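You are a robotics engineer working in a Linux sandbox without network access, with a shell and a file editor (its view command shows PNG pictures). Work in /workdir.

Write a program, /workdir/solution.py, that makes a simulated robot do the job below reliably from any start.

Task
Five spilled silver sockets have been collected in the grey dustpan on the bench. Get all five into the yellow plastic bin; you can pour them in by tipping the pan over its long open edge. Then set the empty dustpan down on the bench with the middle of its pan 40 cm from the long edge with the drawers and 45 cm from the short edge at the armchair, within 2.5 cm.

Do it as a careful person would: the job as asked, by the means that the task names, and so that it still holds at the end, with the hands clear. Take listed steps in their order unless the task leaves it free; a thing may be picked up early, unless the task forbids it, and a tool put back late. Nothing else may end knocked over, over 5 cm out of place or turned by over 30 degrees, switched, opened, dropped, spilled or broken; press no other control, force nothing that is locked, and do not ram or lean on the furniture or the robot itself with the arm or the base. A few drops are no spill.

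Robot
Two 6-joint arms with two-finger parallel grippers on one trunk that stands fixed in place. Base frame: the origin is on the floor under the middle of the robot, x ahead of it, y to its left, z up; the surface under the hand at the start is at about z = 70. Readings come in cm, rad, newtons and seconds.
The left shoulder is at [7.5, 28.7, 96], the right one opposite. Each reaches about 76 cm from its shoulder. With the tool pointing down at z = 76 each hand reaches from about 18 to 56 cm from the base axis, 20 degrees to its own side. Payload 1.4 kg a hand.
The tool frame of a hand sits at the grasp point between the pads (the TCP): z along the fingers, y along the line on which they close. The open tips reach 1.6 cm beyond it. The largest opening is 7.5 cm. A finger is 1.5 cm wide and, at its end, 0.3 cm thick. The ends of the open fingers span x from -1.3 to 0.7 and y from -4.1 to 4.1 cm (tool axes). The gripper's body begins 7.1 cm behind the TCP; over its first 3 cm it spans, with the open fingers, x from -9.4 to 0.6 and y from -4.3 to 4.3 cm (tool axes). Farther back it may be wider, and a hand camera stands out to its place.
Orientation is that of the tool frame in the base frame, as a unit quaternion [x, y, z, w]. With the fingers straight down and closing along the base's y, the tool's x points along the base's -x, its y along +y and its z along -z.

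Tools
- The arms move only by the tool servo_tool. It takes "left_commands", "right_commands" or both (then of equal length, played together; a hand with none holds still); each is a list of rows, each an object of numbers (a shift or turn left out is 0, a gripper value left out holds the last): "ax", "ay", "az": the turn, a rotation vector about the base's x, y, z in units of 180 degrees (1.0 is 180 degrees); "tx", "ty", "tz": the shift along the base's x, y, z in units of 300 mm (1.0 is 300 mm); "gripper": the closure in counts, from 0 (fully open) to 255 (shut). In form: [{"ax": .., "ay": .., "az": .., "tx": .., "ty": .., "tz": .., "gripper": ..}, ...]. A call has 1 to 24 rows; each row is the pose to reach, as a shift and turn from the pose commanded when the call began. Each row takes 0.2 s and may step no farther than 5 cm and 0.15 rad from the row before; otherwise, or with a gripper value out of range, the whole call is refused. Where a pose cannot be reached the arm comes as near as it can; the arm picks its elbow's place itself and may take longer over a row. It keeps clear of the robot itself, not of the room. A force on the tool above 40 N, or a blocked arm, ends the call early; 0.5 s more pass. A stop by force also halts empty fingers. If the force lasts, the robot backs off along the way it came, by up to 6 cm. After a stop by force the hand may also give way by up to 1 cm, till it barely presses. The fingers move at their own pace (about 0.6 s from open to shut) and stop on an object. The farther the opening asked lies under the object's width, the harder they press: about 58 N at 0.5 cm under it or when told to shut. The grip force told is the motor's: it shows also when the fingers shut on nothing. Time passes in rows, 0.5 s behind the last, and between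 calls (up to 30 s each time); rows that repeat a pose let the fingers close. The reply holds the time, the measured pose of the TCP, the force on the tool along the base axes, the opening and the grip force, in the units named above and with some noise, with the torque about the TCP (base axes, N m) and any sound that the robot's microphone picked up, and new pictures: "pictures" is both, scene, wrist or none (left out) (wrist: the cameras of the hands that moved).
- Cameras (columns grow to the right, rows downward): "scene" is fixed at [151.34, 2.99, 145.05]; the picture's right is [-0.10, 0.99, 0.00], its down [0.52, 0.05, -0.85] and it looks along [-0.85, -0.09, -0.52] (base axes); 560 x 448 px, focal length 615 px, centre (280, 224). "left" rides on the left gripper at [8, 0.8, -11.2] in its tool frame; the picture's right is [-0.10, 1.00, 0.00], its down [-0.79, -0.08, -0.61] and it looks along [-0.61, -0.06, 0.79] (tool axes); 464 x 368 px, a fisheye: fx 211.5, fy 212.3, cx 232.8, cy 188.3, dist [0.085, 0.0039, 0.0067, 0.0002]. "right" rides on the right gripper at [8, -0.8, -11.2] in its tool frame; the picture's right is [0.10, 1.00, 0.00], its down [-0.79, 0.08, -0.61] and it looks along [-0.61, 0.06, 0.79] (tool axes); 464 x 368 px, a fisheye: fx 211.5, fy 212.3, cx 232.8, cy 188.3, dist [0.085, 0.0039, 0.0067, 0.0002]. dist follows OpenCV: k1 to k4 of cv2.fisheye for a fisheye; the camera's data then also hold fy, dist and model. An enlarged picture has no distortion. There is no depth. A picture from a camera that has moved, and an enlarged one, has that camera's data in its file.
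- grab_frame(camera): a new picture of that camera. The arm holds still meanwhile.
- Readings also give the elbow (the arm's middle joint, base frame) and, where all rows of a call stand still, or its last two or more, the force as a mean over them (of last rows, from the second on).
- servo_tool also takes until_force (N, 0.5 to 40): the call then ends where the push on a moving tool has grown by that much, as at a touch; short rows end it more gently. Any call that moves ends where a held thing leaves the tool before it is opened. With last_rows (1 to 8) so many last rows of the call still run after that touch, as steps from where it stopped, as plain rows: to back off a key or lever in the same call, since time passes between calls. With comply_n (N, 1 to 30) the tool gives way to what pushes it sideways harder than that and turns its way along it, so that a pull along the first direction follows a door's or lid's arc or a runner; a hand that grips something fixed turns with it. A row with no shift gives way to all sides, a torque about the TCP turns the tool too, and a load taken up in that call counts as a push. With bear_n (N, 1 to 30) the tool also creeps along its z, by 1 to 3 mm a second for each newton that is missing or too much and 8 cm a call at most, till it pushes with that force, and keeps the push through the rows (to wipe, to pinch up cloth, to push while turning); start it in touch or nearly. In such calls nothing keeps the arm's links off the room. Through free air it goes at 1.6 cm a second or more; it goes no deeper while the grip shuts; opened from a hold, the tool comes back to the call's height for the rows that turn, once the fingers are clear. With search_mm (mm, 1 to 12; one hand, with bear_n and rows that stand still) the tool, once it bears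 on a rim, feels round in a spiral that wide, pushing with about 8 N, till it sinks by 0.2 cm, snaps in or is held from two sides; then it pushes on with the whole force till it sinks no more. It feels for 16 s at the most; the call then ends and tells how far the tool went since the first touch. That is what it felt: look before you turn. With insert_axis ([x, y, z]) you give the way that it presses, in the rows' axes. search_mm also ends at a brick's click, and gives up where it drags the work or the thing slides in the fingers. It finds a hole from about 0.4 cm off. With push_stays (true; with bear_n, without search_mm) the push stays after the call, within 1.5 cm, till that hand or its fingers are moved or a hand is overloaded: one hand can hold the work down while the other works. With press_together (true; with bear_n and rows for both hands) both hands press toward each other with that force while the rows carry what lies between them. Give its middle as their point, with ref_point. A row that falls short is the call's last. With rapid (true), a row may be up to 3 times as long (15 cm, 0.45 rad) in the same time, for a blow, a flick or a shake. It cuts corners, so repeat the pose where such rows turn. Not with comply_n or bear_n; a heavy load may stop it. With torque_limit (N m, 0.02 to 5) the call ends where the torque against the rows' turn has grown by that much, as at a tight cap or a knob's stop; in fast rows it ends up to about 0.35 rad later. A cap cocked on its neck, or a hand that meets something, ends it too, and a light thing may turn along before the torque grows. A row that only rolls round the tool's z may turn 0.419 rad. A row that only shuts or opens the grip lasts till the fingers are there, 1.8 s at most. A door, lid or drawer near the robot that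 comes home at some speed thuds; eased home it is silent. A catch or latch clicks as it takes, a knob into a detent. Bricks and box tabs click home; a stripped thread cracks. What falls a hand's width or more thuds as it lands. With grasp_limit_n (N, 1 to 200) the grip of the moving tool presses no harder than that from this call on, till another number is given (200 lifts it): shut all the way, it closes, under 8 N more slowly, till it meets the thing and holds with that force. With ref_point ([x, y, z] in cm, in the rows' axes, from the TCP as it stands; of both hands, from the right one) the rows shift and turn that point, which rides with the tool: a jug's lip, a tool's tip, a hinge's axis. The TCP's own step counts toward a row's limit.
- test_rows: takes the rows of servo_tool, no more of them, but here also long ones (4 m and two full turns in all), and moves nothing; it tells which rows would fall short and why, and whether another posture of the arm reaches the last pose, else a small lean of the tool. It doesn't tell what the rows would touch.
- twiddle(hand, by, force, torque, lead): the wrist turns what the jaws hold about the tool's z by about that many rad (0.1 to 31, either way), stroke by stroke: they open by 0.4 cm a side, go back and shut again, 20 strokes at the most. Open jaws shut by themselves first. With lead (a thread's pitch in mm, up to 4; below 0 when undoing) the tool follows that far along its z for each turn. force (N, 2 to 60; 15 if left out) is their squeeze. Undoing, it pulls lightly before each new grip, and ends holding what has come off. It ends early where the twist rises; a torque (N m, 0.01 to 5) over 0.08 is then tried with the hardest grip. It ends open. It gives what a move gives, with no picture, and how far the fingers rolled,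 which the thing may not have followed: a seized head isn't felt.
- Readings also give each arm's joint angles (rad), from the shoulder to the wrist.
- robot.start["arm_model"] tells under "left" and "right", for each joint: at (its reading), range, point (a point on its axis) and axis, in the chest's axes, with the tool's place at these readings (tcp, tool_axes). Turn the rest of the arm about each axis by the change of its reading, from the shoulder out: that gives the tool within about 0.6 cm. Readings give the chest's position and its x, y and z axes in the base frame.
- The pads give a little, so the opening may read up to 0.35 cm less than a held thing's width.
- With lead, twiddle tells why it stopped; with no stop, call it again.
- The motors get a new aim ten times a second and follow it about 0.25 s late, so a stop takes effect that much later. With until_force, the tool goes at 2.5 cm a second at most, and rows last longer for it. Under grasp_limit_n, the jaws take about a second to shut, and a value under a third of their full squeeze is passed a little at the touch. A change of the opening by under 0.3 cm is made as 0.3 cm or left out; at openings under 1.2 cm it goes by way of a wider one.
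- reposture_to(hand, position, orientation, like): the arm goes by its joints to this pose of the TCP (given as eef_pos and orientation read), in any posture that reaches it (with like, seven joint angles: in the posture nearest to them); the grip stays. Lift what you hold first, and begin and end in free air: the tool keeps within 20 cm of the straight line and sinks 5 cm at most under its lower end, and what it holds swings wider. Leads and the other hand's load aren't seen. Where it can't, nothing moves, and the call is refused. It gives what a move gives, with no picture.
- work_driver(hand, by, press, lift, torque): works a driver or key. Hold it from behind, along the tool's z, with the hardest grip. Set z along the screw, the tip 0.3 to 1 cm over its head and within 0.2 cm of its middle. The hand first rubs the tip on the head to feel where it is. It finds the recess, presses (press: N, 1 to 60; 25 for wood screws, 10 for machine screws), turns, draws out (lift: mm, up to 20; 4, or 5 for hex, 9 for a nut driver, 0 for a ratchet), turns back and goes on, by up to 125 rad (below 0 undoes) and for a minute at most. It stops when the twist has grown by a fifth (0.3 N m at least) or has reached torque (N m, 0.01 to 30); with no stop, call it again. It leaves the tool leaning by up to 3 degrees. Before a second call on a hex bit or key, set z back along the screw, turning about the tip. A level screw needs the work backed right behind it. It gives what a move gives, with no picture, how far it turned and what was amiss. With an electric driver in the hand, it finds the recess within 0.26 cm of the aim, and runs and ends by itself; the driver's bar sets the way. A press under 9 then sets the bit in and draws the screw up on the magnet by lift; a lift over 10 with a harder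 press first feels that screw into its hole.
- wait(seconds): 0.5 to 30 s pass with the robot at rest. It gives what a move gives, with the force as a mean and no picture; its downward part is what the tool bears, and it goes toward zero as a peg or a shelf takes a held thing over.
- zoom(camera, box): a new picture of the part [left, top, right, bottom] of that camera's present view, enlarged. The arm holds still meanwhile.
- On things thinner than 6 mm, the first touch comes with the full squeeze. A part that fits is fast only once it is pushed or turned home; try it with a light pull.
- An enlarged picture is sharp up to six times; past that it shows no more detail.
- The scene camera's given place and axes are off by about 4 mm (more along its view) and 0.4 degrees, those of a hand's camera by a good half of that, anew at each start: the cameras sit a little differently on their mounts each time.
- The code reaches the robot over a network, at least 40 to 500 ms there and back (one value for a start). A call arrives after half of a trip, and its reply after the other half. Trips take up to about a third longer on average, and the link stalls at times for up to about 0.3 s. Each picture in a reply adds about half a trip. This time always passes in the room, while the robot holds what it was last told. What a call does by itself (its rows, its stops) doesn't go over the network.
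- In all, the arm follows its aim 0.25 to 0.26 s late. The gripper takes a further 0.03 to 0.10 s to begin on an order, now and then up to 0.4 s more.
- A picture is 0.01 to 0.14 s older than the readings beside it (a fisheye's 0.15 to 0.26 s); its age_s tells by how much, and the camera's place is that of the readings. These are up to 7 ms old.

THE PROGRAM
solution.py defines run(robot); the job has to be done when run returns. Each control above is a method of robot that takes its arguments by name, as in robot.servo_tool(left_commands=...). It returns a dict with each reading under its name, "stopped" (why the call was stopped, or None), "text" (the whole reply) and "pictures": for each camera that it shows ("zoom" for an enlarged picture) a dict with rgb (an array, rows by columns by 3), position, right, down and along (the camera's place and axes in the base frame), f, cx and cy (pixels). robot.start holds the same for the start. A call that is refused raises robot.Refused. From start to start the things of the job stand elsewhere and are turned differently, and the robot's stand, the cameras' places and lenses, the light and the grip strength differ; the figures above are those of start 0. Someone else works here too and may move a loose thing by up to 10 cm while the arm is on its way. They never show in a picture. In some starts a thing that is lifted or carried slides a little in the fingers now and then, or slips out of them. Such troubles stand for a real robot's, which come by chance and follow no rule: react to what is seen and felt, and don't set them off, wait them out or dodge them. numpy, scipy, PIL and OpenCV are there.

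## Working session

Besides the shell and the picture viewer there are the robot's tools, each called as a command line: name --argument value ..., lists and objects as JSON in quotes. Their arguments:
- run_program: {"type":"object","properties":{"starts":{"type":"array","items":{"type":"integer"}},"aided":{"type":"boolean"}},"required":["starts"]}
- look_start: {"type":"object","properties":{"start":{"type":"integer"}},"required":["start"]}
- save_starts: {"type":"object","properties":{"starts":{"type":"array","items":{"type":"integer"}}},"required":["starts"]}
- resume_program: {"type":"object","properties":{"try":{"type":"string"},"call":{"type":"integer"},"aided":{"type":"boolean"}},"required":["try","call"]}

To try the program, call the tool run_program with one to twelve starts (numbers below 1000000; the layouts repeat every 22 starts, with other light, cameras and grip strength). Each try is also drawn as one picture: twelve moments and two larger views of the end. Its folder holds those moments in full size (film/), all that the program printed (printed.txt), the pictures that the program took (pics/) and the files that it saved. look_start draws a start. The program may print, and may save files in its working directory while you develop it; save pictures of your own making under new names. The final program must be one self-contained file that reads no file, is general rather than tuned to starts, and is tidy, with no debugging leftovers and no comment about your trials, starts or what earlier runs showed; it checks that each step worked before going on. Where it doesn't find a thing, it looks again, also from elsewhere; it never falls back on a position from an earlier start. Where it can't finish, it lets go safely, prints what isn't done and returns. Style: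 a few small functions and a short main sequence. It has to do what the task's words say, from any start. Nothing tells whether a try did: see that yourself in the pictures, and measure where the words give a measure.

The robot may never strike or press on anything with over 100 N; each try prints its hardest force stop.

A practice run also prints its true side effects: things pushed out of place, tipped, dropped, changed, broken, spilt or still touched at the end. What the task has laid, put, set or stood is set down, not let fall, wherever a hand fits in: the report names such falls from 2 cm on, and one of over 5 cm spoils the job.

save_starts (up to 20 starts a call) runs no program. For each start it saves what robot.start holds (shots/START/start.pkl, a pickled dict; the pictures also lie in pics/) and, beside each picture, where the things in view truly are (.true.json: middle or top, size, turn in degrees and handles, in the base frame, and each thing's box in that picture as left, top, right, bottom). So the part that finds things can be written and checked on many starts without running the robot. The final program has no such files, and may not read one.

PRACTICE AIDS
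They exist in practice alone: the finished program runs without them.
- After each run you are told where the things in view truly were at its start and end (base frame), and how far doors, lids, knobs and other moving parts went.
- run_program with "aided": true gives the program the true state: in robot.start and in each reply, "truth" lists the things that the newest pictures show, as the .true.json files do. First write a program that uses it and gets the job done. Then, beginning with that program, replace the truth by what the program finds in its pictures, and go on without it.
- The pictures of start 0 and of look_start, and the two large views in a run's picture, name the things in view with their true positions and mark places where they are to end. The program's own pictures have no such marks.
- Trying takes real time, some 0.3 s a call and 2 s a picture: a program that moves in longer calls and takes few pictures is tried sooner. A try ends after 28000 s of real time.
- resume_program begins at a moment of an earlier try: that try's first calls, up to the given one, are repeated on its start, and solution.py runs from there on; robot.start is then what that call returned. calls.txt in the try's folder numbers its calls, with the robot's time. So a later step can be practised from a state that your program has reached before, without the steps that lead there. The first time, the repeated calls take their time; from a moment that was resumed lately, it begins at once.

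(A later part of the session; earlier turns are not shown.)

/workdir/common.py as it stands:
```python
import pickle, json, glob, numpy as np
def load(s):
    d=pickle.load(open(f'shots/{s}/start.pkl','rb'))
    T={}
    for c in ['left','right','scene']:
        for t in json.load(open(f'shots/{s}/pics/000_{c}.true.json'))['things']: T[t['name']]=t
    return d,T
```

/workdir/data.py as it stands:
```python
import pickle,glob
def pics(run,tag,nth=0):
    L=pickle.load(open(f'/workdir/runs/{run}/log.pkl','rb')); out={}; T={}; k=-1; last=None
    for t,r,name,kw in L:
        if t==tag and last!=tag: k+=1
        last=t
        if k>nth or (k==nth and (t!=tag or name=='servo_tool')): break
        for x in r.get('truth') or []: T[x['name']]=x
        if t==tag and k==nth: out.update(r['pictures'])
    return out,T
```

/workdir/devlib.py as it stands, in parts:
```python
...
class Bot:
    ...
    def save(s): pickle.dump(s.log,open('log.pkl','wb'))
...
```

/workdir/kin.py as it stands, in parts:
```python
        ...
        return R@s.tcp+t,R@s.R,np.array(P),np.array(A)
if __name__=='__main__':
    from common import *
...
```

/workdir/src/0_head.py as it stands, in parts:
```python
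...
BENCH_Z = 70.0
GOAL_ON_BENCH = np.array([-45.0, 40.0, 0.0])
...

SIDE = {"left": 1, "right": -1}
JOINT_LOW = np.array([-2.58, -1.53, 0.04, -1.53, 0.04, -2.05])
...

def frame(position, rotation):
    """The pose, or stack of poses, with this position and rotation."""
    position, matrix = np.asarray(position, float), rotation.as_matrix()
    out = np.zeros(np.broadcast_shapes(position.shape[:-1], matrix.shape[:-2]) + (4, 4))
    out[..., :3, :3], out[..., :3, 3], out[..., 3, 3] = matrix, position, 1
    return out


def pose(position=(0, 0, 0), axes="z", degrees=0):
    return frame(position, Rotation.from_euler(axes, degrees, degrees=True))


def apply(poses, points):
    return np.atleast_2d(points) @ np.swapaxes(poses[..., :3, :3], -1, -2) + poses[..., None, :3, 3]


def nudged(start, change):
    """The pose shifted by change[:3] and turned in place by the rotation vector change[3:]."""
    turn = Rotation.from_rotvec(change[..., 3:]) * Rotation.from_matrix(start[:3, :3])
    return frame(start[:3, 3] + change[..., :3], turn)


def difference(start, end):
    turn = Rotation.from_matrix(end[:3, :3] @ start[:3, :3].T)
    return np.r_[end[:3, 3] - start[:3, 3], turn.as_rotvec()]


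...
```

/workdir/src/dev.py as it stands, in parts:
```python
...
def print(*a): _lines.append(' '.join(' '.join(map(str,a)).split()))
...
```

View /workdir/pics/m0.png

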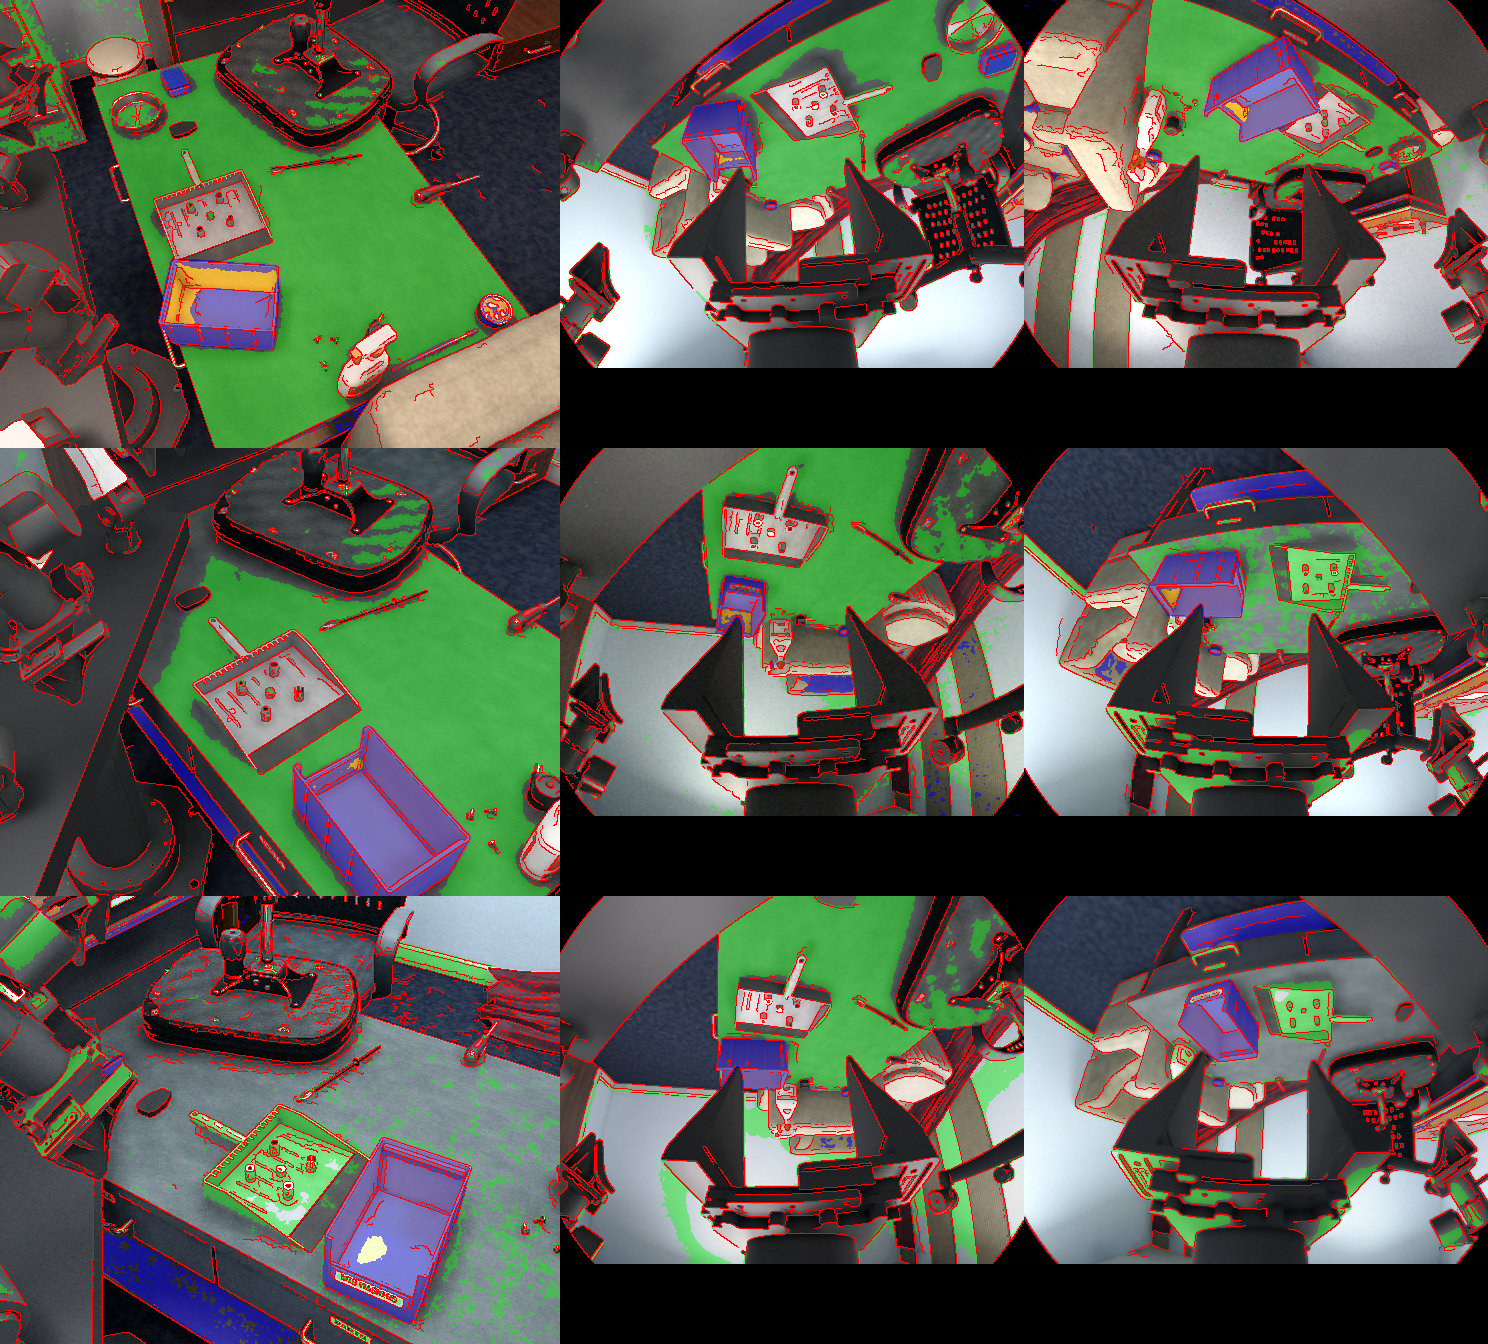

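```bash
cd /workdir && cat > src/1_vision.py <<'E'


# ---------------------------------------------------------------- seeing

def grid(xs, ys, zs=0):
    return np.stack(np.meshgrid(xs, ys, zs), -1).reshape(-1, 3).astype(float)


def edge(*corners, facing=(0, 0, 0), step=2.0):
    """Samples of an edge: each is a point, a point a little farther along, and the side from which it shows."""
    samples = []
    for start, end in zip(np.array(corners, float), np.array(corners[1:], float)):
        count = int(np.ceil(norm(end - start) / step))
        points = np.linspace(start, end, 2 * count + 1)[1::2]
        samples += [(point, point + (end - start) / count / 10, facing) for point in points]
    return np.array(samples)


def both_sides(*edges):
    return [samples * [1, side, 1] for samples in edges for side in (1, -1)]


class Body:
    """Something with an estimated pose, which lies within about its slack (cm, rad) of the expected one."""

    def expect(self, where, slack):
        self.expected, self.pose, self.slack = where, where, np.array(slack, float)

    def search(self, score, count):
        """Takes on the best-scoring pose: tries many, then ever closer neighbours of the best ones."""
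        random = np.random.default_rng(0)
        tries = np.vstack([difference(self.expected, self.pose), random.uniform(-2, 2, (count, 6)) * self.slack])
        step = np.repeat([0.7, 0.045], 3) * (self.slack > 0)
        for blur in np.geomspace(2.5, 0.25, 9):
            scores = [score(nudged(self.expected, part), blur) for part in np.array_split(tries, len(tries) // 500 + 1)]
            best = tries[np.argsort(-np.concatenate(scores))[:40]]
            near = best + random.normal(size=(12, 40, 6)) * random.uniform(0.2, 1.5, (12, 40, 1)) * step * blur
            tries = np.vstack([best, *near]).clip(-2.5 * self.slack, 2.5 * self.slack)
        self.pose = nudged(self.expected, best[0])


class Thing(Body):
    """A rigid thing, known by its edges and by points that have its colour or lack it."""

    def __init__(self, name, edges, coloured, uncoloured=()):
        self.name, self.edges = name, np.concatenate(edges)
        self.spots = np.vstack([coloured, *uncoloured])
        self.votes = np.where(np.arange(len(self.spots)) < len(coloured), 1, -2) / len(coloured)

    def find(self, views, count):
        self.search(lambda poses, blur: sum(view.score(self, inv(view.pose) @ poses, blur) for view in views), count)


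def pan_model():
    edges = [edge((-10.1, -12.1, 4.8), (-10.1, 12.1, 4.8)),
             edge((11.35, -12.1, 0.1), (11.35, 12.1, 0.1)),
             edge((7, -12, 0.7), (7, 12, 0.7), facing=(0, 0, 1)),
             edge((-10.25, -12.2, 0.1), (-10.25, 12.2, 0.1), facing=(-1, 0, 0)),
             edge((-10, -12, 0.4), (-10, 12, 0.4), facing=(1, 0, 0)),
             *both_sides(edge((-10.1, 12.13, 0.4), (-10.1, 12.13, 4.8), (-5.07, 12.13, 4.8), (10.1, 12.13, 0.36)),
                         edge((-10.2, 12.25, 0.1), (7, 12.25, 0.1), facing=(0, 1, 0)),
                         edge((-10, 12, 0.4), (6, 12, 0.4), facing=(0, -1, 0)))]
    return Thing("pan", edges, np.vstack([grid([-8, -2, 5], [-10, -7, 7, 10], 0.5), grid([-21, -18, -15, -12], 0, 4.8)]))


def bin_model():
    edges = [edge((-7.3, 11.6, 12.4), (7.3, 11.6, 12.4)),
             *both_sides(edge((-7, 11.5, 0), (7, 11.5, 0), facing=(0, 1, 0))),
             *[edge((x, -11.5, 0), (x, 11.5, 0), facing=(x, 0, 0)) for x in (-7, 7)],
             *[edge((x, 11.6, 0), (x, 11.6, 12.4), (x, -11.6, 12.4), (x, -11.6, 0)) for x in (-7.3, 7.3)]]
    return Thing("bin", edges, grid([-6, 0, 6], [-9, -3, 3, 9], [1.5, 10.5]))


def bench_model():
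    xs, ys = np.arange(-82, 0, 5), np.arange(2, 60, 5)
    return Thing("bench", [edge((-90, 0, 0), (0, 0, 0), (0, 70, 0))], np.vstack([grid(xs, [2, 8]), grid([-2, -8], ys)]),
                 [grid(xs, -3), grid([3, 8], ys)])


class View(Body):
    """A picture, its edges and colours, and the pose of its camera."""

    def __init__(self, picture):
        self.picture, self.on_hand = picture, "dist" in picture
        axes = Rotation.from_matrix(np.column_stack([picture["right"], picture["down"], picture["along"]]))
        self.expect(frame(picture["position"], axes), HAND_CAMERA_SLACK if self.on_hand else SCENE_CAMERA_SLACK)
        self.rgb = cv2.GaussianBlur(np.asarray(picture["rgb"], np.float32), (0, 0), 0.7)
        self.map_edges()
        self.map_colours()

    def map_edges(self):
        """For each direction and pixel: the nearest edge pixel that runs that way, and how near one is by chance."""
        edges = cv2.Canny(self.rgb.astype(np.uint8), 30, 60, L2gradient=True) > 0
        down, right = np.gradient(self.rgb, axis=(0, 1))
        twice_direction = np.angle(-ndimage.gaussian_filter(((right + 1j * down) ** 2).sum(-1), 1.0))
        maps = [ndimage.distance_transform_edt(~edges | (np.cos(twice_direction - turn) < 0.85), return_indices=True)
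                for turn in np.arange(DIRECTIONS) * 2 * np.pi / DIRECTIONS]
        self.gaps = np.array([gaps for gaps, _ in maps], np.float32)
        self.nearest = np.array([np.dstack(nearest[::-1]) for _, nearest in maps], np.int16)
        self.chance = np.array([cv2.blur(np.minimum(gaps, 60), (41, 41)) for gaps in self.gaps])

    def map_colours(self):
        """Masks of each thing's colour, judged against the commonest colour in front of the robot: the bench's."""
        levels = np.log(cv2.GaussianBlur(self.rgb, (0, 0), 0.8) + 4)
        shade = np.dstack([levels[..., ::2] - levels[..., 1:2], levels[..., 1] / 12])
        cells, shown = self.cells(self.project(apply(inv(self.pose), grid(range(40, 110, 3), range(-30, 35, 3), BENCH_Z))))
        ahead = shade[cells][shown & (self.rgb[cells][:, 1] > 70)]
        alike = np.abs(ahead[:, None] - ahead).max(-1) < 0.02
        self.shade = shade - np.median(ahead[alike[alike.sum(1).argmax()]], axis=0)
        red, blue, light = np.moveaxis(self.shade, -1, 0)
        self.colours = {"bench": np.abs(self.shade).max(-1) < 0.04,
                        "pan": np.abs(self.shade - [0.07, 0, 0.02]).max(-1) < 0.042,
                        "bin": (blue < -0.25) & (red < 0.5) & (light > -0.02)}

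    def project(self, points):
        """The pixels of points that are given in the camera's frame."""
        lens, off_axis = self.picture, np.hypot(points[..., :1], points[..., 1:2]) + 1e-9
        angle = np.minimum(np.arctan2(off_axis, points[..., 2:]), 1.5)
        radius = angle * np.polyval([*lens["dist"][::-1], 1], angle ** 2) if self.on_hand else np.tan(angle)
        return (points[..., :2] * (radius / off_axis) * [lens["f"], lens.get("fy", lens["f"])]
                + [lens["cx"] - 0.5, lens["cy"] - 0.5])

    def cells(self, pixels):
        """The rows and columns of the pixels, and whether they lie in the picture."""
        inside = np.clip(pixels, 0, np.array(self.rgb.shape[1::-1]) - 1)
        columns, rows = np.moveaxis(np.rint(inside).astype(int), -1, 0)
        return (rows, columns), (inside == pixels).all(-1)

    def outline(self, thing, poses):
        """The thing's edge samples at these poses in the camera's frame: map index, direction and weight."""
        points, onward, facing = np.moveaxis(thing.edges, 1, 0)
        pixels = self.project(apply(poses, points))
        run = self.project(apply(poses, onward)) - pixels
        direction = np.arctan2(run[..., 1], run[..., 0])
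        cells, shown = self.cells(pixels)
        shown &= ((inv(poses)[..., None, :3, 3] - points) * facing).sum(-1) >= 0
        index = (np.rint(direction / np.pi * DIRECTIONS).astype(int) % DIRECTIONS, *cells)
        return index, direction, shown * np.minimum(2.5 * np.hypot(run[..., 0], run[..., 1]), 1)

    def score(self, thing, poses, blur):
        """How well the thing at these poses in the camera's frame explains the picture, give or take blur cm."""
        index, _, weight = self.outline(thing, poses)
        reach = blur * 4.5
        edges = weight * (np.exp(-self.gaps[index] / reach) - reach / (reach + 2 * self.chance[index]))
        cells, shown = self.cells(self.project(apply(poses, thing.spots)))
        return edges.mean(-1) + 0.4 * (self.colours[thing.name][cells] & shown) @ thing.votes

    def align(self, things):
        self.search(lambda poses, blur: sum(self.score(thing, inv(poses) @ thing.pose, blur) for thing in things), 1500)

    def matches(self, thing, reach):
        """The thing's edge points with an edge within reach pixels: point, edge pixel and weighted normal."""
        index, direction, weight = self.outline(thing, inv(self.pose) @ thing.pose)
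        weight = weight * np.maximum(1 - (self.gaps[index] / reach) ** 2, 0)
        normals = np.column_stack([-np.sin(direction), np.cos(direction)]) * weight[:, None]
        return thing.edges[:, 0], self.nearest[index], normals

    def support(self, thing):
        """For each of the thing's edge samples, whether the picture has an edge there."""
        index, _, weight = self.outline(thing, inv(self.pose) @ thing.pose)
        return (weight > 0.2) & (self.gaps[index] < 2)


def adjust(views, things):
    """Moves cameras and things within their slack till the things' edges lie on those in the pictures."""
    loose = [body for body in views + things if body.slack.any()]
    slack = np.array([body.slack for body in loose])
    changes = np.array([difference(body.expected, body.pose) for body in loose])

    def misfit(amounts):
        changes[slack > 0] = amounts * slack[slack > 0]
        for body, change in zip(loose, changes):
            body.pose = nudged(body.expected, change)
        return np.concatenate([amounts] + [
            ((view.project(apply(inv(view.pose) @ thing.pose, points)) - pixels) * normals).sum(1) / 2
            for view, thing, points, pixels, normals in pairs])

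    for reach in (8, 5, 4, 3, 3):
        pairs = [(view, thing, *view.matches(thing, reach)) for view in views for thing in things]
        misfit(least_squares(misfit, changes[slack > 0] / slack[slack > 0], method="lm", ftol=1e-2).x)
E
python - <<'E'
s=open('/workdir/src/0_head.py').read()
s=s.replace('''SIDE = {"left"''','''DIRECTIONS = 12
FIXED = [0] * 6
SCENE_CAMERA_SLACK = [0.4] * 3 + [0.007] * 3
HAND_CAMERA_SLACK = [0.8] * 3 + [0.06] * 3

SIDE = {"left"''')
open('/workdir/src/0_head.py','w').write(s)
E
cat > vt.py <<'E'
import time,sys
exec(open('/workdir/src/0_head.py').read()+open('/workdir/src/1_vision.py').read())
from data import pics
from common import load
from PIL import Image
np.set_printoptions(precision=2,suppress=True,linewidth=220)
def truth(T):
    t=T['dustpan']; b=T['parts bin']; r=T['repair bench top']
    return dict(pan=pose([*t['centre'][:2],70],'z',t['yaw'])@pose([5.8,0,0]),bin=pose([*b['centre'][:2],70],'z',b['yaw']),bench=pose([*(r.get('top') or r.get('centre'))[:2],70],'z',r['yaw'])@pose([32,-49,0]))
def draw(v,things,sc=1,crop=None):
    im=cv2.resize(np.ascontiguousarray(v.picture['rgb']),None,fx=sc,fy=sc,interpolation=cv2.INTER_CUBIC)
    for t in things:
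        X=inv(v.pose)@t.pose; _,_,w=v.outline(t,X); ok=v.support(t)
        for p,wi,o in zip((v.project(apply(X,t.edges[:,0]))+.5)*sc-.5,w,ok):
            if wi>0: cv2.circle(im,tuple(np.rint(p).astype(int)),1,(0,255,0) if o else (255,0,0),-1)
    return im
def tile(ims,cols,out='/workdir/pics/m0.png'):
    w=max(a.shape[1] for a in ims); h=max(a.shape[0] for a in ims); im=Image.new('RGB',(w*cols,h*((len(ims)-1)//cols+1)))
    for i,a in enumerate(ims): im.paste(Image.fromarray(a),(w*(i%cols),h*(i//cols)))
    im.save(out)
def err(A,B): d=difference(A,B); return np.r_[d[:2],np.degrees(d[5])]
E
python - <<'E'
exec(open('/workdir/vt.py').read())
ims=[]
for s in (0,3,6,7,11,19,22,25):
    d,T=load(s); G=truth(T); t0=time.time(); v=View(d['pictures']['scene']); t1=time.time()
    th=[pan_model(),bench_model(),bin_model()]
    for t in th: t.expect(G[t.name],FIXED)
    v.align(th[:2]); t2=time.time(); adjust([v],th[:2]); print(s,difference(v.expected,v.pose)*[1,1,1,57,57,57],[v.support(t).mean().round(2) for t in th],round(t1-t0,2),round(t2-t1,2),round(time.time()-t2,2),apply(inv(G['pan']),G['bench'][:3,3]))
    im=draw(v,th,2); c=(v.project(apply(inv(v.pose)@G['bin'],[0,0,6]))[0]*2).astype(int); im=np.pad(im,((200,200),(200,200),(0,0))); ims.append(im[c[1]+20:c[1]+380,c[0]+20:c[0]+380])
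tile(ims,4)
E
```

```text
0 [-0.14 -0.18 -0.06 -0.38 -0.06  0.33] [np.float64(0.71), np.float64(0.35), np.float64(0.52)] 0.19 0.21 0.02 [[ 55.05 -18.03   0.  ]]
3 [ 0.01 -0.07 -0.04 -0.17 -0.3   0.03] [np.float64(0.66), np.float64(0.45), np.float64(0.65)] 0.2 0.22 0.01 [[ 54.91 -18.03   0.  ]]
6 [ 0.05  0.18  0.07  0.39 -0.13  0.08] [np.float64(0.64), np.float64(0.36), np.float64(0.51)] 0.17 0.21 0.01 [[ 54.98 -17.96   0.  ]]
7 [-0.17  0.12 -0.18 -0.13 -0.06 -0.25] [np.float64(0.66), np.float64(0.49), np.float64(0.45)] 0.16 0.22 0.01 [[ 54.98 -18.1    0.  ]]
11 [ 0.08 -0.22  0.03 -0.19 -0.17 -0.07] [np.float64(0.61), np.float64(0.38), np.float64(0.64)] 0.16 0.21 0.01 [[ 54.98 -17.96   0.  ]]
19 [-0.    0.11 -0.66 -0.18  0.02  0.24] [np.float64(0.71), np.float64(0.82), np.float64(0.66)] 0.16 0.21 0.01 [[ 55. -18.   0.]]
22 [-0.09  0.44 -0.54 -0.54 -0.19  0.21] [np.float64(0.61), np.float64(0.46), np.float64(0.51)] 0.16 0.22 0.02 [[ 54.98 -17.96   0.  ]]
25 [ 0.16 -0.06  0.   -0.06 -0.29  0.01] [np.float64(0.63), np.float64(0.36), np.float64(0.65)] 0.16 0.22 0.01 [[ 54.91 -18.03   0.  ]]
```

View /workdir/pics/m0.png

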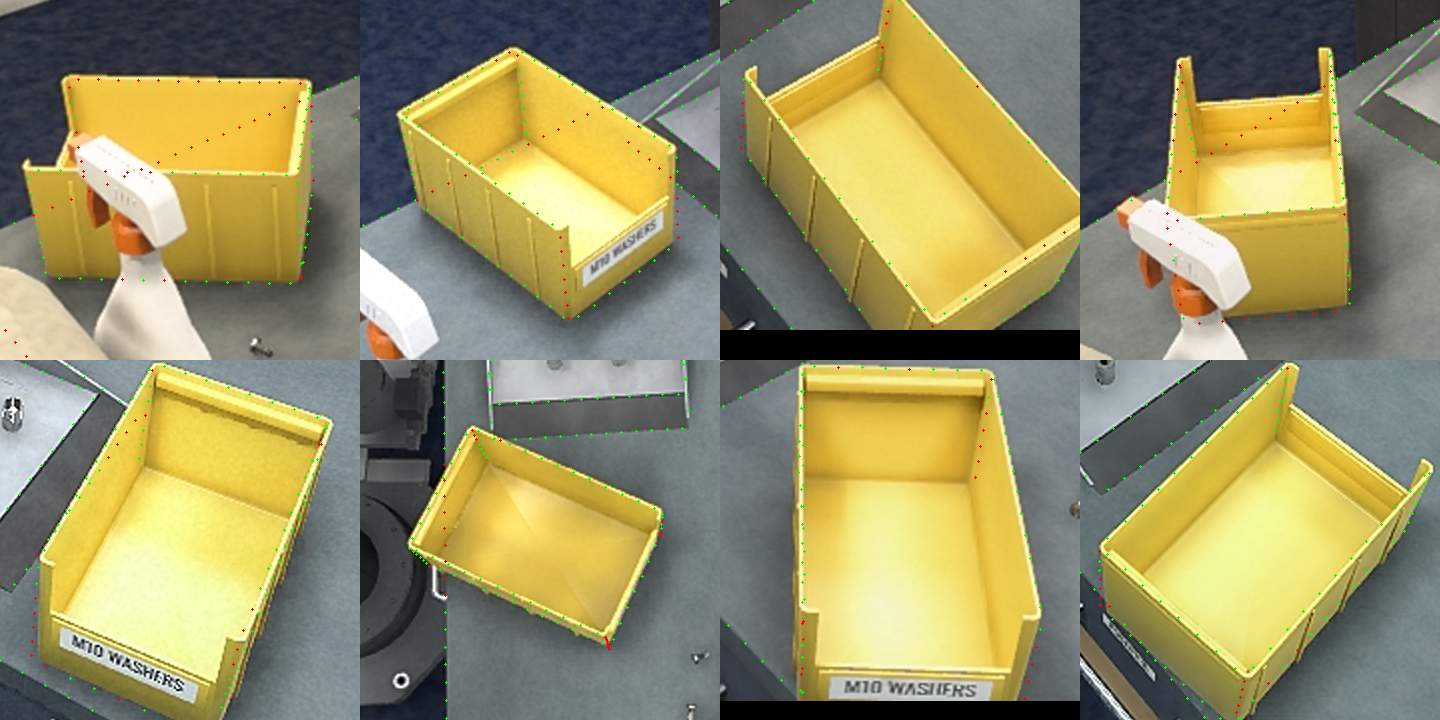

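```bash
cd /workdir && python - <<'E'
s=open('src/1_vision.py').read()
a=s.index("def bin_model"); b=s.index("def bench_model")
s=s[:a]+'''def bin_model():
    edges = [edge((-7.3, 11.6, 12.4), (7.3, 11.6, 12.4)), edge((-7, -11.4, 6.8), (7, -11.4, 6.8)),
             *both_sides(edge((-6.8, 11.3, 0), (6.8, 11.3, 0), facing=(0, 1, 0))),
             *both_sides(edge((6.9, -11.2, 0), (6.9, 11.2, 0), facing=(1, 0, 0)),
                         edge((6.85, 11.2, 0), (7.3, 11.6, 12.4), (7.3, -11.6, 12.4), (6.85, -11.2, 0)), mirror=(-1, 1, 1))]
    return Thing("bin", edges, grid([-6, 0, 6], [-9, -3, 3, 9], [1.5, 9]))


'''+s[b:]
s=s.replace('''def both_sides(*edges):
    return [samples * [1, side, 1] for samples in edges for side in (1, -1)]''','''def both_sides(*edges, mirror=(1, -1, 1)):
    return [*edges, *[samples * mirror for samples in edges]]''')
open('src/1_vision.py','w').write(s)
E
python - <<'E'
exec(open('/workdir/vt.py').read())
for s in range(0,40):
    d,T=load(s); G=truth(T); t0=time.time(); v=View(d['pictures']['scene'])
    th=[pan_model(),bin_model(),bench_model()]
    for t in th[:2]: t.expect(pose([52,0,70]),[17,24,0,0,0,1.6])
    th[2].expect(pose([45,-45,70],'z',-80),[25,15,0,0,0,.6])
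    for t in th: t.find([v],12000)
    E=[err(G[t.name],t.pose) for t in th]
    print(s,*[e.round(1) for e in E],[round(float(v.score(t,inv(v.pose)@t.pose,.3)),2) for t in th],round(time.time()-t0,1),'BAD'*int(np.abs(E).max()>2.5))
E
```

```text
0 [-0.   1.3  0.3] [-0.7  1.2 -0.3] [-70.8  31.3 -44.7] [0.87, 0.66, 0.37] 1.3 BAD
1 [-0.  -0.3  0.4] [  0.1  -0.2 179.8] [ 0.5 -0.4  0.2] [0.86, 0.84, 0.71] 1.3 BAD
2 [-0.6  0.8 -1.2] [-0.   0.5  0.3] [ 0.1 -0.4 -0.1] [0.78, 0.85, 0.68] 1.3 
3 [-1.   0.4 -0.4] [-1.2  0.2  0.5] [-1.2  1.   0.6] [0.81, 0.78, 0.57] 1.3 
4 [-0.1  0.1  0.3] [   0.7   -0.1 -179.9] [0.1 0.3 0.2] [0.89, 0.8, 0.68] 1.3 BAD
5 [-0.6  0.7  0.6] [-0.5  0.8 -0.2] [-2.   2.5  0.2] [0.88, 0.8, 0.54] 1.2 
6 [-0.2 -1.3  0.1] [-0.1 -1.3 -0.3] [-1.7  0.5 -0.1] [0.86, 0.86, 0.48] 1.3 
7 [-0.3 -0.3  0.5] [-0.1 -0.2  0.8] [ 0.3 -0.6  0.3] [0.88, 0.72, 0.54] 1.3 
8 [ 0.1 -0.5  0.1] [ 0.6 -1.5 -0.2] [ 1.  -0.9  0.4] [0.77, 0.59, 0.62] 1.2 
9 [-1.5 -0.   0.8] [-1.5 -0.2  0.7] [-0.8 -0.9  0.2] [0.87, 0.63, 0.59] 1.2 
10 [-0.2 -0.2 -0.2] [-0.1 -0.8  2.1] [ 0.2 -0.7 -0. ] [0.89, 0.85, 0.69] 1.2 
11 [-0.5  0.7 -0.1] [-0.1  0.8  0.4] [-6.8  6.9 -0.2] [0.79, 0.84, 0.55] 1.2 BAD
12 [ 0.1  0.4 -0.7] [-0.5  0.  -2.4] [-7.6  7.7 -0.1] [0.88, 0.75, 0.59] 1.2 BAD
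13 [ 0.2 -0.7 -0.2] [ 0.1 -0.7  0.3] [-1.3  0.6  0.1] [0.89, 0.83, 0.75] 1.3 
14 [0.8 0.2 0.7] [ 0.8 -0.   0.3] [ 0.8 -0.2 -0.2] [0.85, 0.81, 0.63] 1.3 
15 [ 1.3  0.2 -0.1] [0.9 0.2 1. ] [ 1.3  0.2 -0.1] [0.91, 0.84, 0.67] 1.3 
16 [0.8 0.6 0.6] [ 0.3  0.7 -0.2] [ 1.6 -0.   0. ] [0.86, 0.82, 0.51] 1.3 
17 [-0.1 -0.3 -0.7] [-0.3 -0.8 -1.3] [ 0.2 -1.3 -0.3] [0.73, 0.81, 0.88] 1.3 
18 [-1.6  0.3  0.4] [-1.4  0.1 -0.3] [-1.4  0.8  0.8] [0.8, 0.82, 0.51] 1.3 
19 [ 0.5  0.7 -0.2] [ 0.1  0.9 -0.4] [-0.1  0.3 -0.2] [0.88, 0.84, 0.93] 1.3 
20 [-5.   2.7 -0.1] [-1.  -1.   0.3] [-0.8 -1.6  0. ] [0.64, 0.76, 0.61] 1.3 BAD
21 [-0.8 -1.1  0.2] [-1.1 -1.4 -1.3] [-2.4  0.6  0.2] [0.91, 0.86, 0.72] 1.3 
22 [-0.2  1.9 -1.6] [ -0.1   3.7 179.6] [ 0.2  0.7 -0.4] [0.77, 0.77, 0.58] 1.2 BAD
23 [ 0.5 -1.5  0.8] [ 0.4 -1.1  0.5] [ 1.  -1.9  0.2] [0.87, 0.79, 0.56] 1.2 
24 [ 0.1 -0.8 -0.6] [ 0.  -0.4 -1.1] [-67.9  14.2 -45.4] [0.79, 0.74, 0.43] 1.2 BAD
25 [-0.8  0.1 -0.5] [-0.4 -0.2  0.1] [-5.7  5.2 -0.1] [0.86, 0.9, 0.47] 1.2 BAD
26 [-0.  -1.   1.1] [ 0.1 -1.  -0.3] [-73.8  15.8 -45.3] [0.86, 0.83, 0.49] 1.2 BAD
27 [-0.6 -0.5 -0. ] [-0.1 -0.8  0.2] [-4.   3.1 -0. ] [0.87, 0.81, 0.66] 1.2 BAD
28 [-0.3 -0.7 -0.3] [-0.1 -0.4  0.9] [-68.1   9.  -45.4] [0.85, 0.75, 0.41] 1.2 BAD
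29 [-0.5  0.  -0.1] [-0.5 -0.1 -0.5] [-2.1  1.9 -0.2] [0.8, 0.84, 0.58] 1.2 
30 [-0.6  1.  -0.6] [-0.3  0.5 -0.2] [-0.2  0.  -0. ] [0.86, 0.81, 0.62] 1.2 
31 [-0.  -0.1  0.9] [-0.2 -0.5  0.1] [-2.4  2.  -0.2] [0.85, 0.81, 0.5] 1.2 
32 [ 0.5 -0.  -0.5] [0.7 0.1 0. ] [ 0.7 -0.1 -0.4] [0.87, 0.84, 0.59] 1.2 
33 [ 0.6 -1.4  0.7] [ 0.7 -1.2 -0.8] [ 0.7 -1.2  0.1] [0.68, 0.85, 0.59] 1.2 
34 [ 0.6  0.  -0.1] [ 0.3  0.3 -0.3] [-68.5  26.2 -45.6] [0.86, 0.75, 0.48] 1.2 BAD
35 [-0.9  1.3 -0.5] [-0.4  0.9 -0.6] [-0.7  0.2 -0. ] [0.87, 0.69, 0.59] 1.2 
36 [-1.   1.5 -0.8] [-0.7  1.4 -0.5] [-5.3  5.7 -0.4] [0.69, 0.81, 0.49] 1.3 BAD
37 [ 0.7 -0.4  0. ] [ 0.6 -0.5  0.1] [ 0.5 -0.5 -0.3] [0.9, 0.81, 0.85] 1.3 
38 [ 0.2 -0.9  0.3] [ 0.2 -0.5  0.3] [ 1.6 -1.4  0.3] [0.79, 0.89, 0.66] 1.3 
39 [-0.6 -0.5  0.5] [-0.4 -0.2  0.4] [-0.2 -0.3  0.1] [0.82, 0.92, 0.92] 1.3 
```

```bash
cd /workdir && python - <<'E'
s=open('src/1_vision.py').read()
a=s.index("    def search("); b=s.index("class Thing")
s=s[:a]+'''    def search(self, score, count):
        """Takes on the best-scoring pose: tries many, then improves ever fewer of them in ever smaller steps."""
        def rated(tries):
            parts = np.array_split(tries.reshape(-1, 6), tries.size // 3000 + 1)
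            return np.concatenate([score(nudged(self.expected, part), blur) for part in parts]).reshape(tries.shape[:-1])

        random, blur = np.random.default_rng(0), 2.5
        tries = random.uniform(-2, 2, (count, 6)) * self.slack
        best = np.vstack([difference(self.expected, self.pose), tries[np.argsort(-rated(tries))]])
        step = np.minimum(np.repeat([0.7, 0.045], 3), self.slack)
        for blur, kept in zip(np.geomspace(2.0, 0.25, 10), np.geomspace(count / 50, 5, 10).astype(int)):
            strides = np.linspace(0, 1.5, count // 5 // kept)[:, None, None] * step * blur
            tries = best[:kept] + strides * random.normal(size=(len(strides), kept, 6))
            scores = rated(tries) - 0.05 * (np.abs(tries) > 2.5 * self.slack + 1e-6).any(-1)
            best = tries[scores.argmax(0), np.arange(kept)][np.argsort(-scores.max(0))]
        self.pose = nudged(self.expected, best[0])


'''+s[b:]
a=s.index("def bench_model"); b=s.index("class View")
s=s[:a]+'''def bench_model():
    xs, ys = -np.geomspace(2, 140, 12), np.geomspace(2, 90, 10)
    return Thing("bench", [edge((-150, 0, 0), (-30, 0, 0), step=4), edge((-30, 0, 0), (0, 0, 0), (0, 80, 0))],
                 grid(xs, ys), [grid(xs, [-3, -10, -20]), grid([3, 8, 16], ys)])


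'''+s[b:]
open('src/1_vision.py','w').write(s)
E
cat > t_survey.py <<'E'
exec(open('/workdir/vt.py').read())
def survey(P):
    V=[View(P[c]) for c in ('scene','left','right')]
    th=[pan_model(),bin_model(),bench_model()]
    for t in th[:2]: t.expect(pose([52,0,70]),[17,24,0,0,0,1.6])
    th[2].expect(pose([45,-45,70],'z',-80),[25,15,0,0,0,.6])
    for t in th: t.find(V[:1],12000)
    for v in V[1:]: v.align(th)
    for t in th: t.find(V,8000)
    adjust(V,th)
    return V,th
if __name__=='__main__':
  import glob,os
  for run in sorted(os.path.basename(r) for p in sys.argv[1:] for r in glob.glob('runs/'+p+'*')) or range(40):
    if isinstance(run,int): d,T=load(run); P=d['pictures']
    else: P,T=pics(run,'watch')
    G=truth(T); t0=time.time(); V,th=survey(P)
    E=[err(G[t.name],t.pose) for t in th]
    goal=apply(inv(th[0].pose)@th[2].pose,GOAL_ON_BENCH)[0,:2]-apply(inv(G['pan'])@G['bench'],GOAL_ON_BENCH)[0,:2]
    print(run,*[e.round(1) for e in E],'goal',goal.round(1),np.array([[v.support(t).sum() for v in V] for t in th]).tolist(),[int(v.support(th[2])[-40:].sum()) for v in V],round(time.time()-t0,1),'BAD'*int(np.abs(E).max()>2.5))
E
python t_survey.py 010 011
```

```text
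010_start0 [0.3 1.  0.2] [-0.   1.  -0.1] [-3.6  4.8 -0.2] goal [-5.2  0.1] [[87, 86, 78], [65, 58, 66], [33, 31, 27]] [17, 16, 6] 8.3 BAD
010_start11 [-0.5  0.2  0.2] [-0.3  0.3  0.4] [-1.   0.6 -0.3] goal [-0.4  0.1] [[73, 88, 70], [83, 60, 69], [20, 43, 44]] [0, 19, 18] 8.3 
010_start19 [-0.   0.2 -0.3] [ 0.  -0.   0.3] [ 0.1 -0.1 -0.2] goal [0.3 0.3] [[84, 77, 61], [72, 72, 74], [69, 46, 53]] [40, 20, 18] 8.5 
011_start14 [ 0.9 -0.2 -0.3] [ 0.8 -0.1 -0.1] [ 1.  -0.4 -0.4] goal [0.3 0.3] [[86, 89, 76], [74, 75, 73], [34, 22, 43]] [7, 11, 19] 8.5 
011_start19 [ 0.   0.  -0.3] [ 0.1 -0.2  0.4] [ 0.2 -0.3 -0.1] goal [0.2 0.4] [[83, 77, 61], [72, 73, 74], [69, 46, 49]] [40, 20, 15] 8.7 
011_start41 [ 0.  -0.2  0.1] [ 0.4 -0.4  1. ] [0.5 0.2 0.2] goal [-0.5  0.3] [[75, 71, 58], [73, 70, 79], [50, 45, 49]] [21, 19, 16] 8.7 
011_start5 [-0.5  1.   0.1] [-0.6  1.   0.6] [-1.9  2.7 -0. ] goal [-2.1  0.2] [[85, 87, 78], [72, 66, 70], [30, 39, 29]] [9, 16, 4] 8.7 BAD
011_start6 [-0.2 -0.4 -0.6] [-0.2 -0.7 -0.5] [-0.3 -1.  -0.7] goal [0.6 0.1] [[79, 82, 78], [65, 70, 72], [19, 39, 44]] [2, 15, 20] 8.7 
011_start7 [0.4 0.2 0.2] [0.9 0.4 0.3] [ 0.5  0.2 -0.2] goal [0.3 0.2] [[83, 88, 80], [55, 66, 72], [30, 25, 48]] [4, 11, 23] 8.5 
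```

```bash
cd /workdir && python - <<'E'
from t_survey import *
ims=[]
for run in ('010_start0','011_start5'):
    P,T=pics(run,'watch'); G=truth(T); V,th=survey(P)
    B=th[0].pose@inv(G['pan'])@G['bench']
    for du in (-7,-5,-3,-2,-1,-.5,0,.5,1,3): print(du,[round(float(v.score(th[2],inv(v.pose)@th[2].pose@pose([du+apply(inv(th[2].pose),B[:3,3])[0,0],0,0]),.3)),3) for v in V])
    for v in V:
        v.picture=dict(v.picture); im=v.picture['rgb'].copy(); m=v.colours['bench']; im[m]=im[m]*.8+[0,0,50]; v.picture['rgb']=im
        im=draw(v,th,2); c=(v.project(apply(inv(v.pose)@B,[-5,22,0]))[0]*2).astype(int); im=np.pad(im,((400,400),(400,400),(0,0))); ims.append(im[c[1]+220:c[1]+580,c[0]+170:c[0]+630])
tile(ims,3)
E
```

```text
-7 [0.176, 0.325, 0.293]
-5 [0.203, 0.327, 0.318]
-3 [0.208, 0.304, 0.338]
-2 [0.225, 0.247, 0.334]
-1 [0.227, 0.26, 0.378]
-0.5 [0.213, 0.269, 0.411]
0 [0.234, 0.267, 0.395]
0.5 [0.269, 0.283, 0.372]
1 [0.257, 0.245, 0.369]
3 [0.232, 0.208, 0.32]
-7 [0.234, 0.336, 0.365]
-5 [0.276, 0.358, 0.375]
-3 [0.281, 0.35, 0.4]
-2 [0.341, 0.313, 0.439]
-1 [0.319, 0.317, 0.471]
-0.5 [0.323, 0.307, 0.474]
0 [0.328, 0.289, 0.449]
0.5 [0.393, 0.299, 0.454]
1 [0.377, 0.303, 0.452]
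3 [0.315, 0.247, 0.424]
```

View /workdir/pics/m0.png

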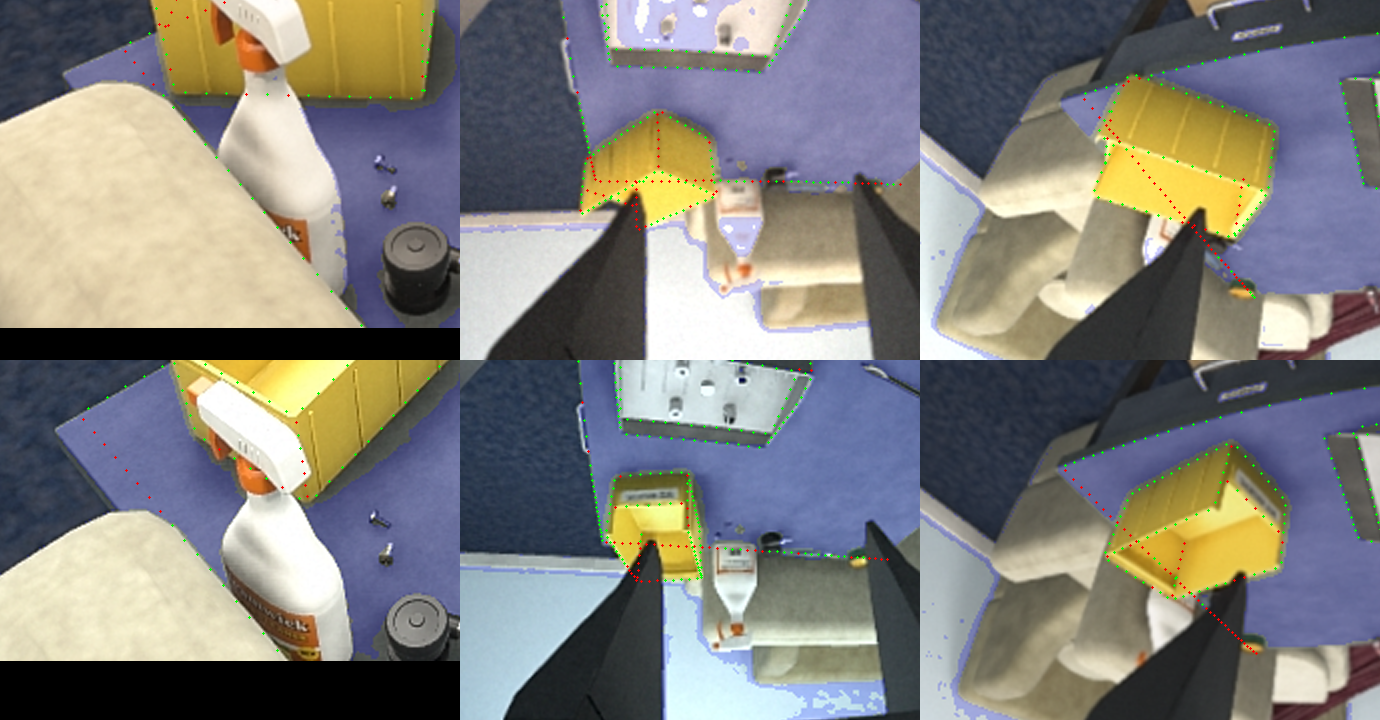

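```bash
cd /workdir && python - <<'E'
s=open('src/1_vision.py').read()
a=s.index("def bench_model"); b=s.index("class View")
s=s[:a]+'''def bench_model():
    xs, ys = np.geomspace(1, 120, 10), np.geomspace(1, 70, 9)
    return Thing("bench", [edge((-150, 0, 0), (-30, 0, 0), step=4), edge((-30, 0, 0), (0, 0, 0), (0, 30, 0))],
                 grid(-xs, ys), [grid(-xs, [-1.5, -6, -16]), grid(xs[:8], ys[:8])])


'''+s[b:]
s=s.replace('''        edges = cv2.Canny(self.rgb.astype(np.uint8), 30, 60, L2gradient=True) > 0
        down, right = np.gradient(self.rgb, axis=(0, 1))
''','''        layers = np.dstack([self.rgb[..., 1], 128 + 3 * (self.rgb[..., ::2] - self.rgb[..., 1:2]).clip(-42, 42)])
        edges = cv2.Canny(layers.astype(np.uint8), 30, 60, L2gradient=True) > 0
        down, right = np.gradient(layers, axis=(0, 1))
''')
open('src/1_vision.py','w').write(s)
E
sed -i 's/\[-40:\]/[-15:]/' t_survey.py; export OMP_NUM_THREADS=1 OPENBLAS_NUM_THREADS=1; (python t_survey.py 010 011 > /tmp/a.txt &  python t_survey.py > /tmp/b.txt; wait); cat /tmp/a.txt; grep -c . /tmp/b.txt; grep BAD /tmp/b.txt
```

```text
010_start0 [ 0.6  0.8 -1.1] [-0.3  0.1 -0.4] [-0.   0.1 -0.9] goal [ 0.3 -0. ] [[86, 79, 78], [47, 53, 58], [20, 17, 27]] [2, 3, 6] 7.8 
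010_start11 [-1.   0.2  0.5] [-0.8  0.3  0.2] [-1.3  0.5 -0.2] goal [-0.2  0.1] [[79, 88, 66], [76, 58, 70], [19, 21, 41]] [0, 2, 15] 7.5 
010_start19 [ 0.4 -0.1 -0.4] [ 0.2 -0.3  0. ] [ 0.3 -0.3 -0.2] goal [0.2 0.1] [[86, 76, 62], [70, 65, 69], [44, 37, 46]] [15, 12, 13] 7.6 
011_start14 [ 0.9 -0.1 -0.3] [ 0.9 -0.  -0.3] [ 1.  -0.2 -0.3] goal [0.2 0.3] [[85, 89, 75], [74, 70, 69], [34, 13, 39]] [7, 0, 15] 7.4 
011_start19 [ 0.3 -0.1 -0.4] [ 0.1 -0.2  0.3] [ 0.2 -0.3 -0.2] goal [0.1 0.1] [[86, 76, 60], [69, 64, 70], [44, 37, 47]] [15, 12, 13] 7.3 
011_start41 [-0.  -0.8  0.2] [ 0.4 -0.9  0.8] [ 0.3 -0.8 -0. ] goal [0.2 0.3] [[74, 72, 54], [60, 64, 73], [38, 37, 46]] [10, 13, 14] 7.4 
011_start5 [-0.2  0.7  0.4] [-0.2  0.7  0.4] [ 0.1  0.7 -0.1] goal [0.4 0.2] [[86, 87, 77], [64, 57, 66], [27, 24, 37]] [6, 0, 12] 7.7 
011_start6 [-0.5 -0.5 -0.2] [-0.5 -0.7 -0.1] [-0.3 -0.9 -0.4] goal [0.6 0.2] [[79, 82, 79], [54, 54, 63], [19, 25, 37]] [1, 1, 13] 7.9 
011_start7 [ 0.2  0.  -0.1] [0.3 0.3 0.9] [ 0.3 -0.  -0.3] goal [0.3 0.3] [[86, 89, 80], [53, 65, 64], [30, 12, 39]] [5, 1, 15] 7.7 
40
1 [-0.4  0.7  0.1] [-0.2  0.7  0.6] [-22.6  23.2  -0. ] goal [-31.6   0.3] [[83, 74, 63], [65, 42, 25], [25, 20, 21]] [5, 3, 3] 7.6 BAD
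3 [-0.5  0.3  0.1] [-0.1  0.3  0.1] [-25.9  25.7  -0.1] goal [-35.8   0.2] [[83, 77, 66], [65, 20, 39], [24, 21, 22]] [6, 4, 4] 7.8 BAD
9 [-0.6  0.6  0.6] [-0.7  0.5  0.9] [-19.   19.3   0.2] goal [-26.2   0.2] [[87, 75, 68], [58, 47, 11], [27, 21, 17]] [5, 4, 3] 7.3 BAD
11 [-0.6  0.3  0. ] [-0.5  0.4  0.3] [-28.3  28.2   0. ] goal [-39.3   0.2] [[77, 74, 69], [75, 38, 31], [24, 24, 25]] [5, 6, 7] 7.4 BAD
12 [ 0.2  0.3 -0.3] [-0.2 -0.  -1. ] [-23.6  23.9  -0.7] goal [-33.2   0.3] [[85, 76, 69], [63, 46, 43], [15, 25, 22]] [0, 7, 5] 7.2 BAD
13 [0.2 0.5 0.4] [0.1 0.4 1.4] [-20.4  20.9   0. ] goal [-28.9   0. ] [[88, 80, 68], [73, 44, 36], [26, 22, 24]] [4, 4, 6] 7.4 BAD
17 [-0.4  0.8 -0.2] [-0.6  0.7 -0.3] [-25.4  26.   -0.1] goal [-35.5   0.2] [[68, 75, 72], [77, 45, 26], [26, 22, 21]] [5, 5, 4] 7.5 BAD
22 [-0.2  0.2  0.6] [ 0.  -0.1 -0.3] [-15.1  15.3   0.2] goal [-21.1   0.1] [[79, 79, 68], [50, 39, 51], [22, 20, 20]] [0, 0, 1] 7.5 BAD
25 [-0.5  0.1  0.1] [-0.3 -0.2  1. ] [-25.9  25.7  -0. ] goal [-36.    0.2] [[78, 74, 68], [66, 55, 26], [22, 22, 21]] [3, 5, 5] 7.6 BAD
28 [-0.5 -0.4 -0.2] [-0.2 -0.3  0.2] [ 2.1 -2.8 -0.1] goal [3.6 0.3] [[86, 71, 60], [62, 45, 25], [18, 29, 26]] [0, 4, 0] 7.6 BAD
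31 [-0.5 -0.1  0.1] [-0.5 -0.4  0.2] [-19.   18.6   0. ] goal [-26.3   0.2] [[82, 69, 67], [62, 46, 17], [27, 21, 18]] [6, 4, 3] 7.2 BAD
34 [ 0.   0.1 -0.2] [-0.1  0.1  0.2] [-23.6  23.9  -0.6] goal [-33.2   0.5] [[88, 75, 68], [57, 45, 39], [23, 23, 23]] [4, 7, 6] 7.6 BAD
36 [-0.3  0.4 -0.2] [-0.2  0.6 -0.5] [-3.3  3.2 -0.4] goal [-4.   0.2] [[62, 72, 74], [70, 38, 41], [23, 12, 27]] [0, 1, 2] 7.5 BAD
37 [-0.2  0.2 -0. ] [  -0.3    0.1 -179.9] [ 0.1 -0.4 -0.3] goal [ 0.9 -0. ] [[88, 76, 67], [59, 47, 45], [33, 11, 20]] [9, 2, 1] 7.3 BAD
```

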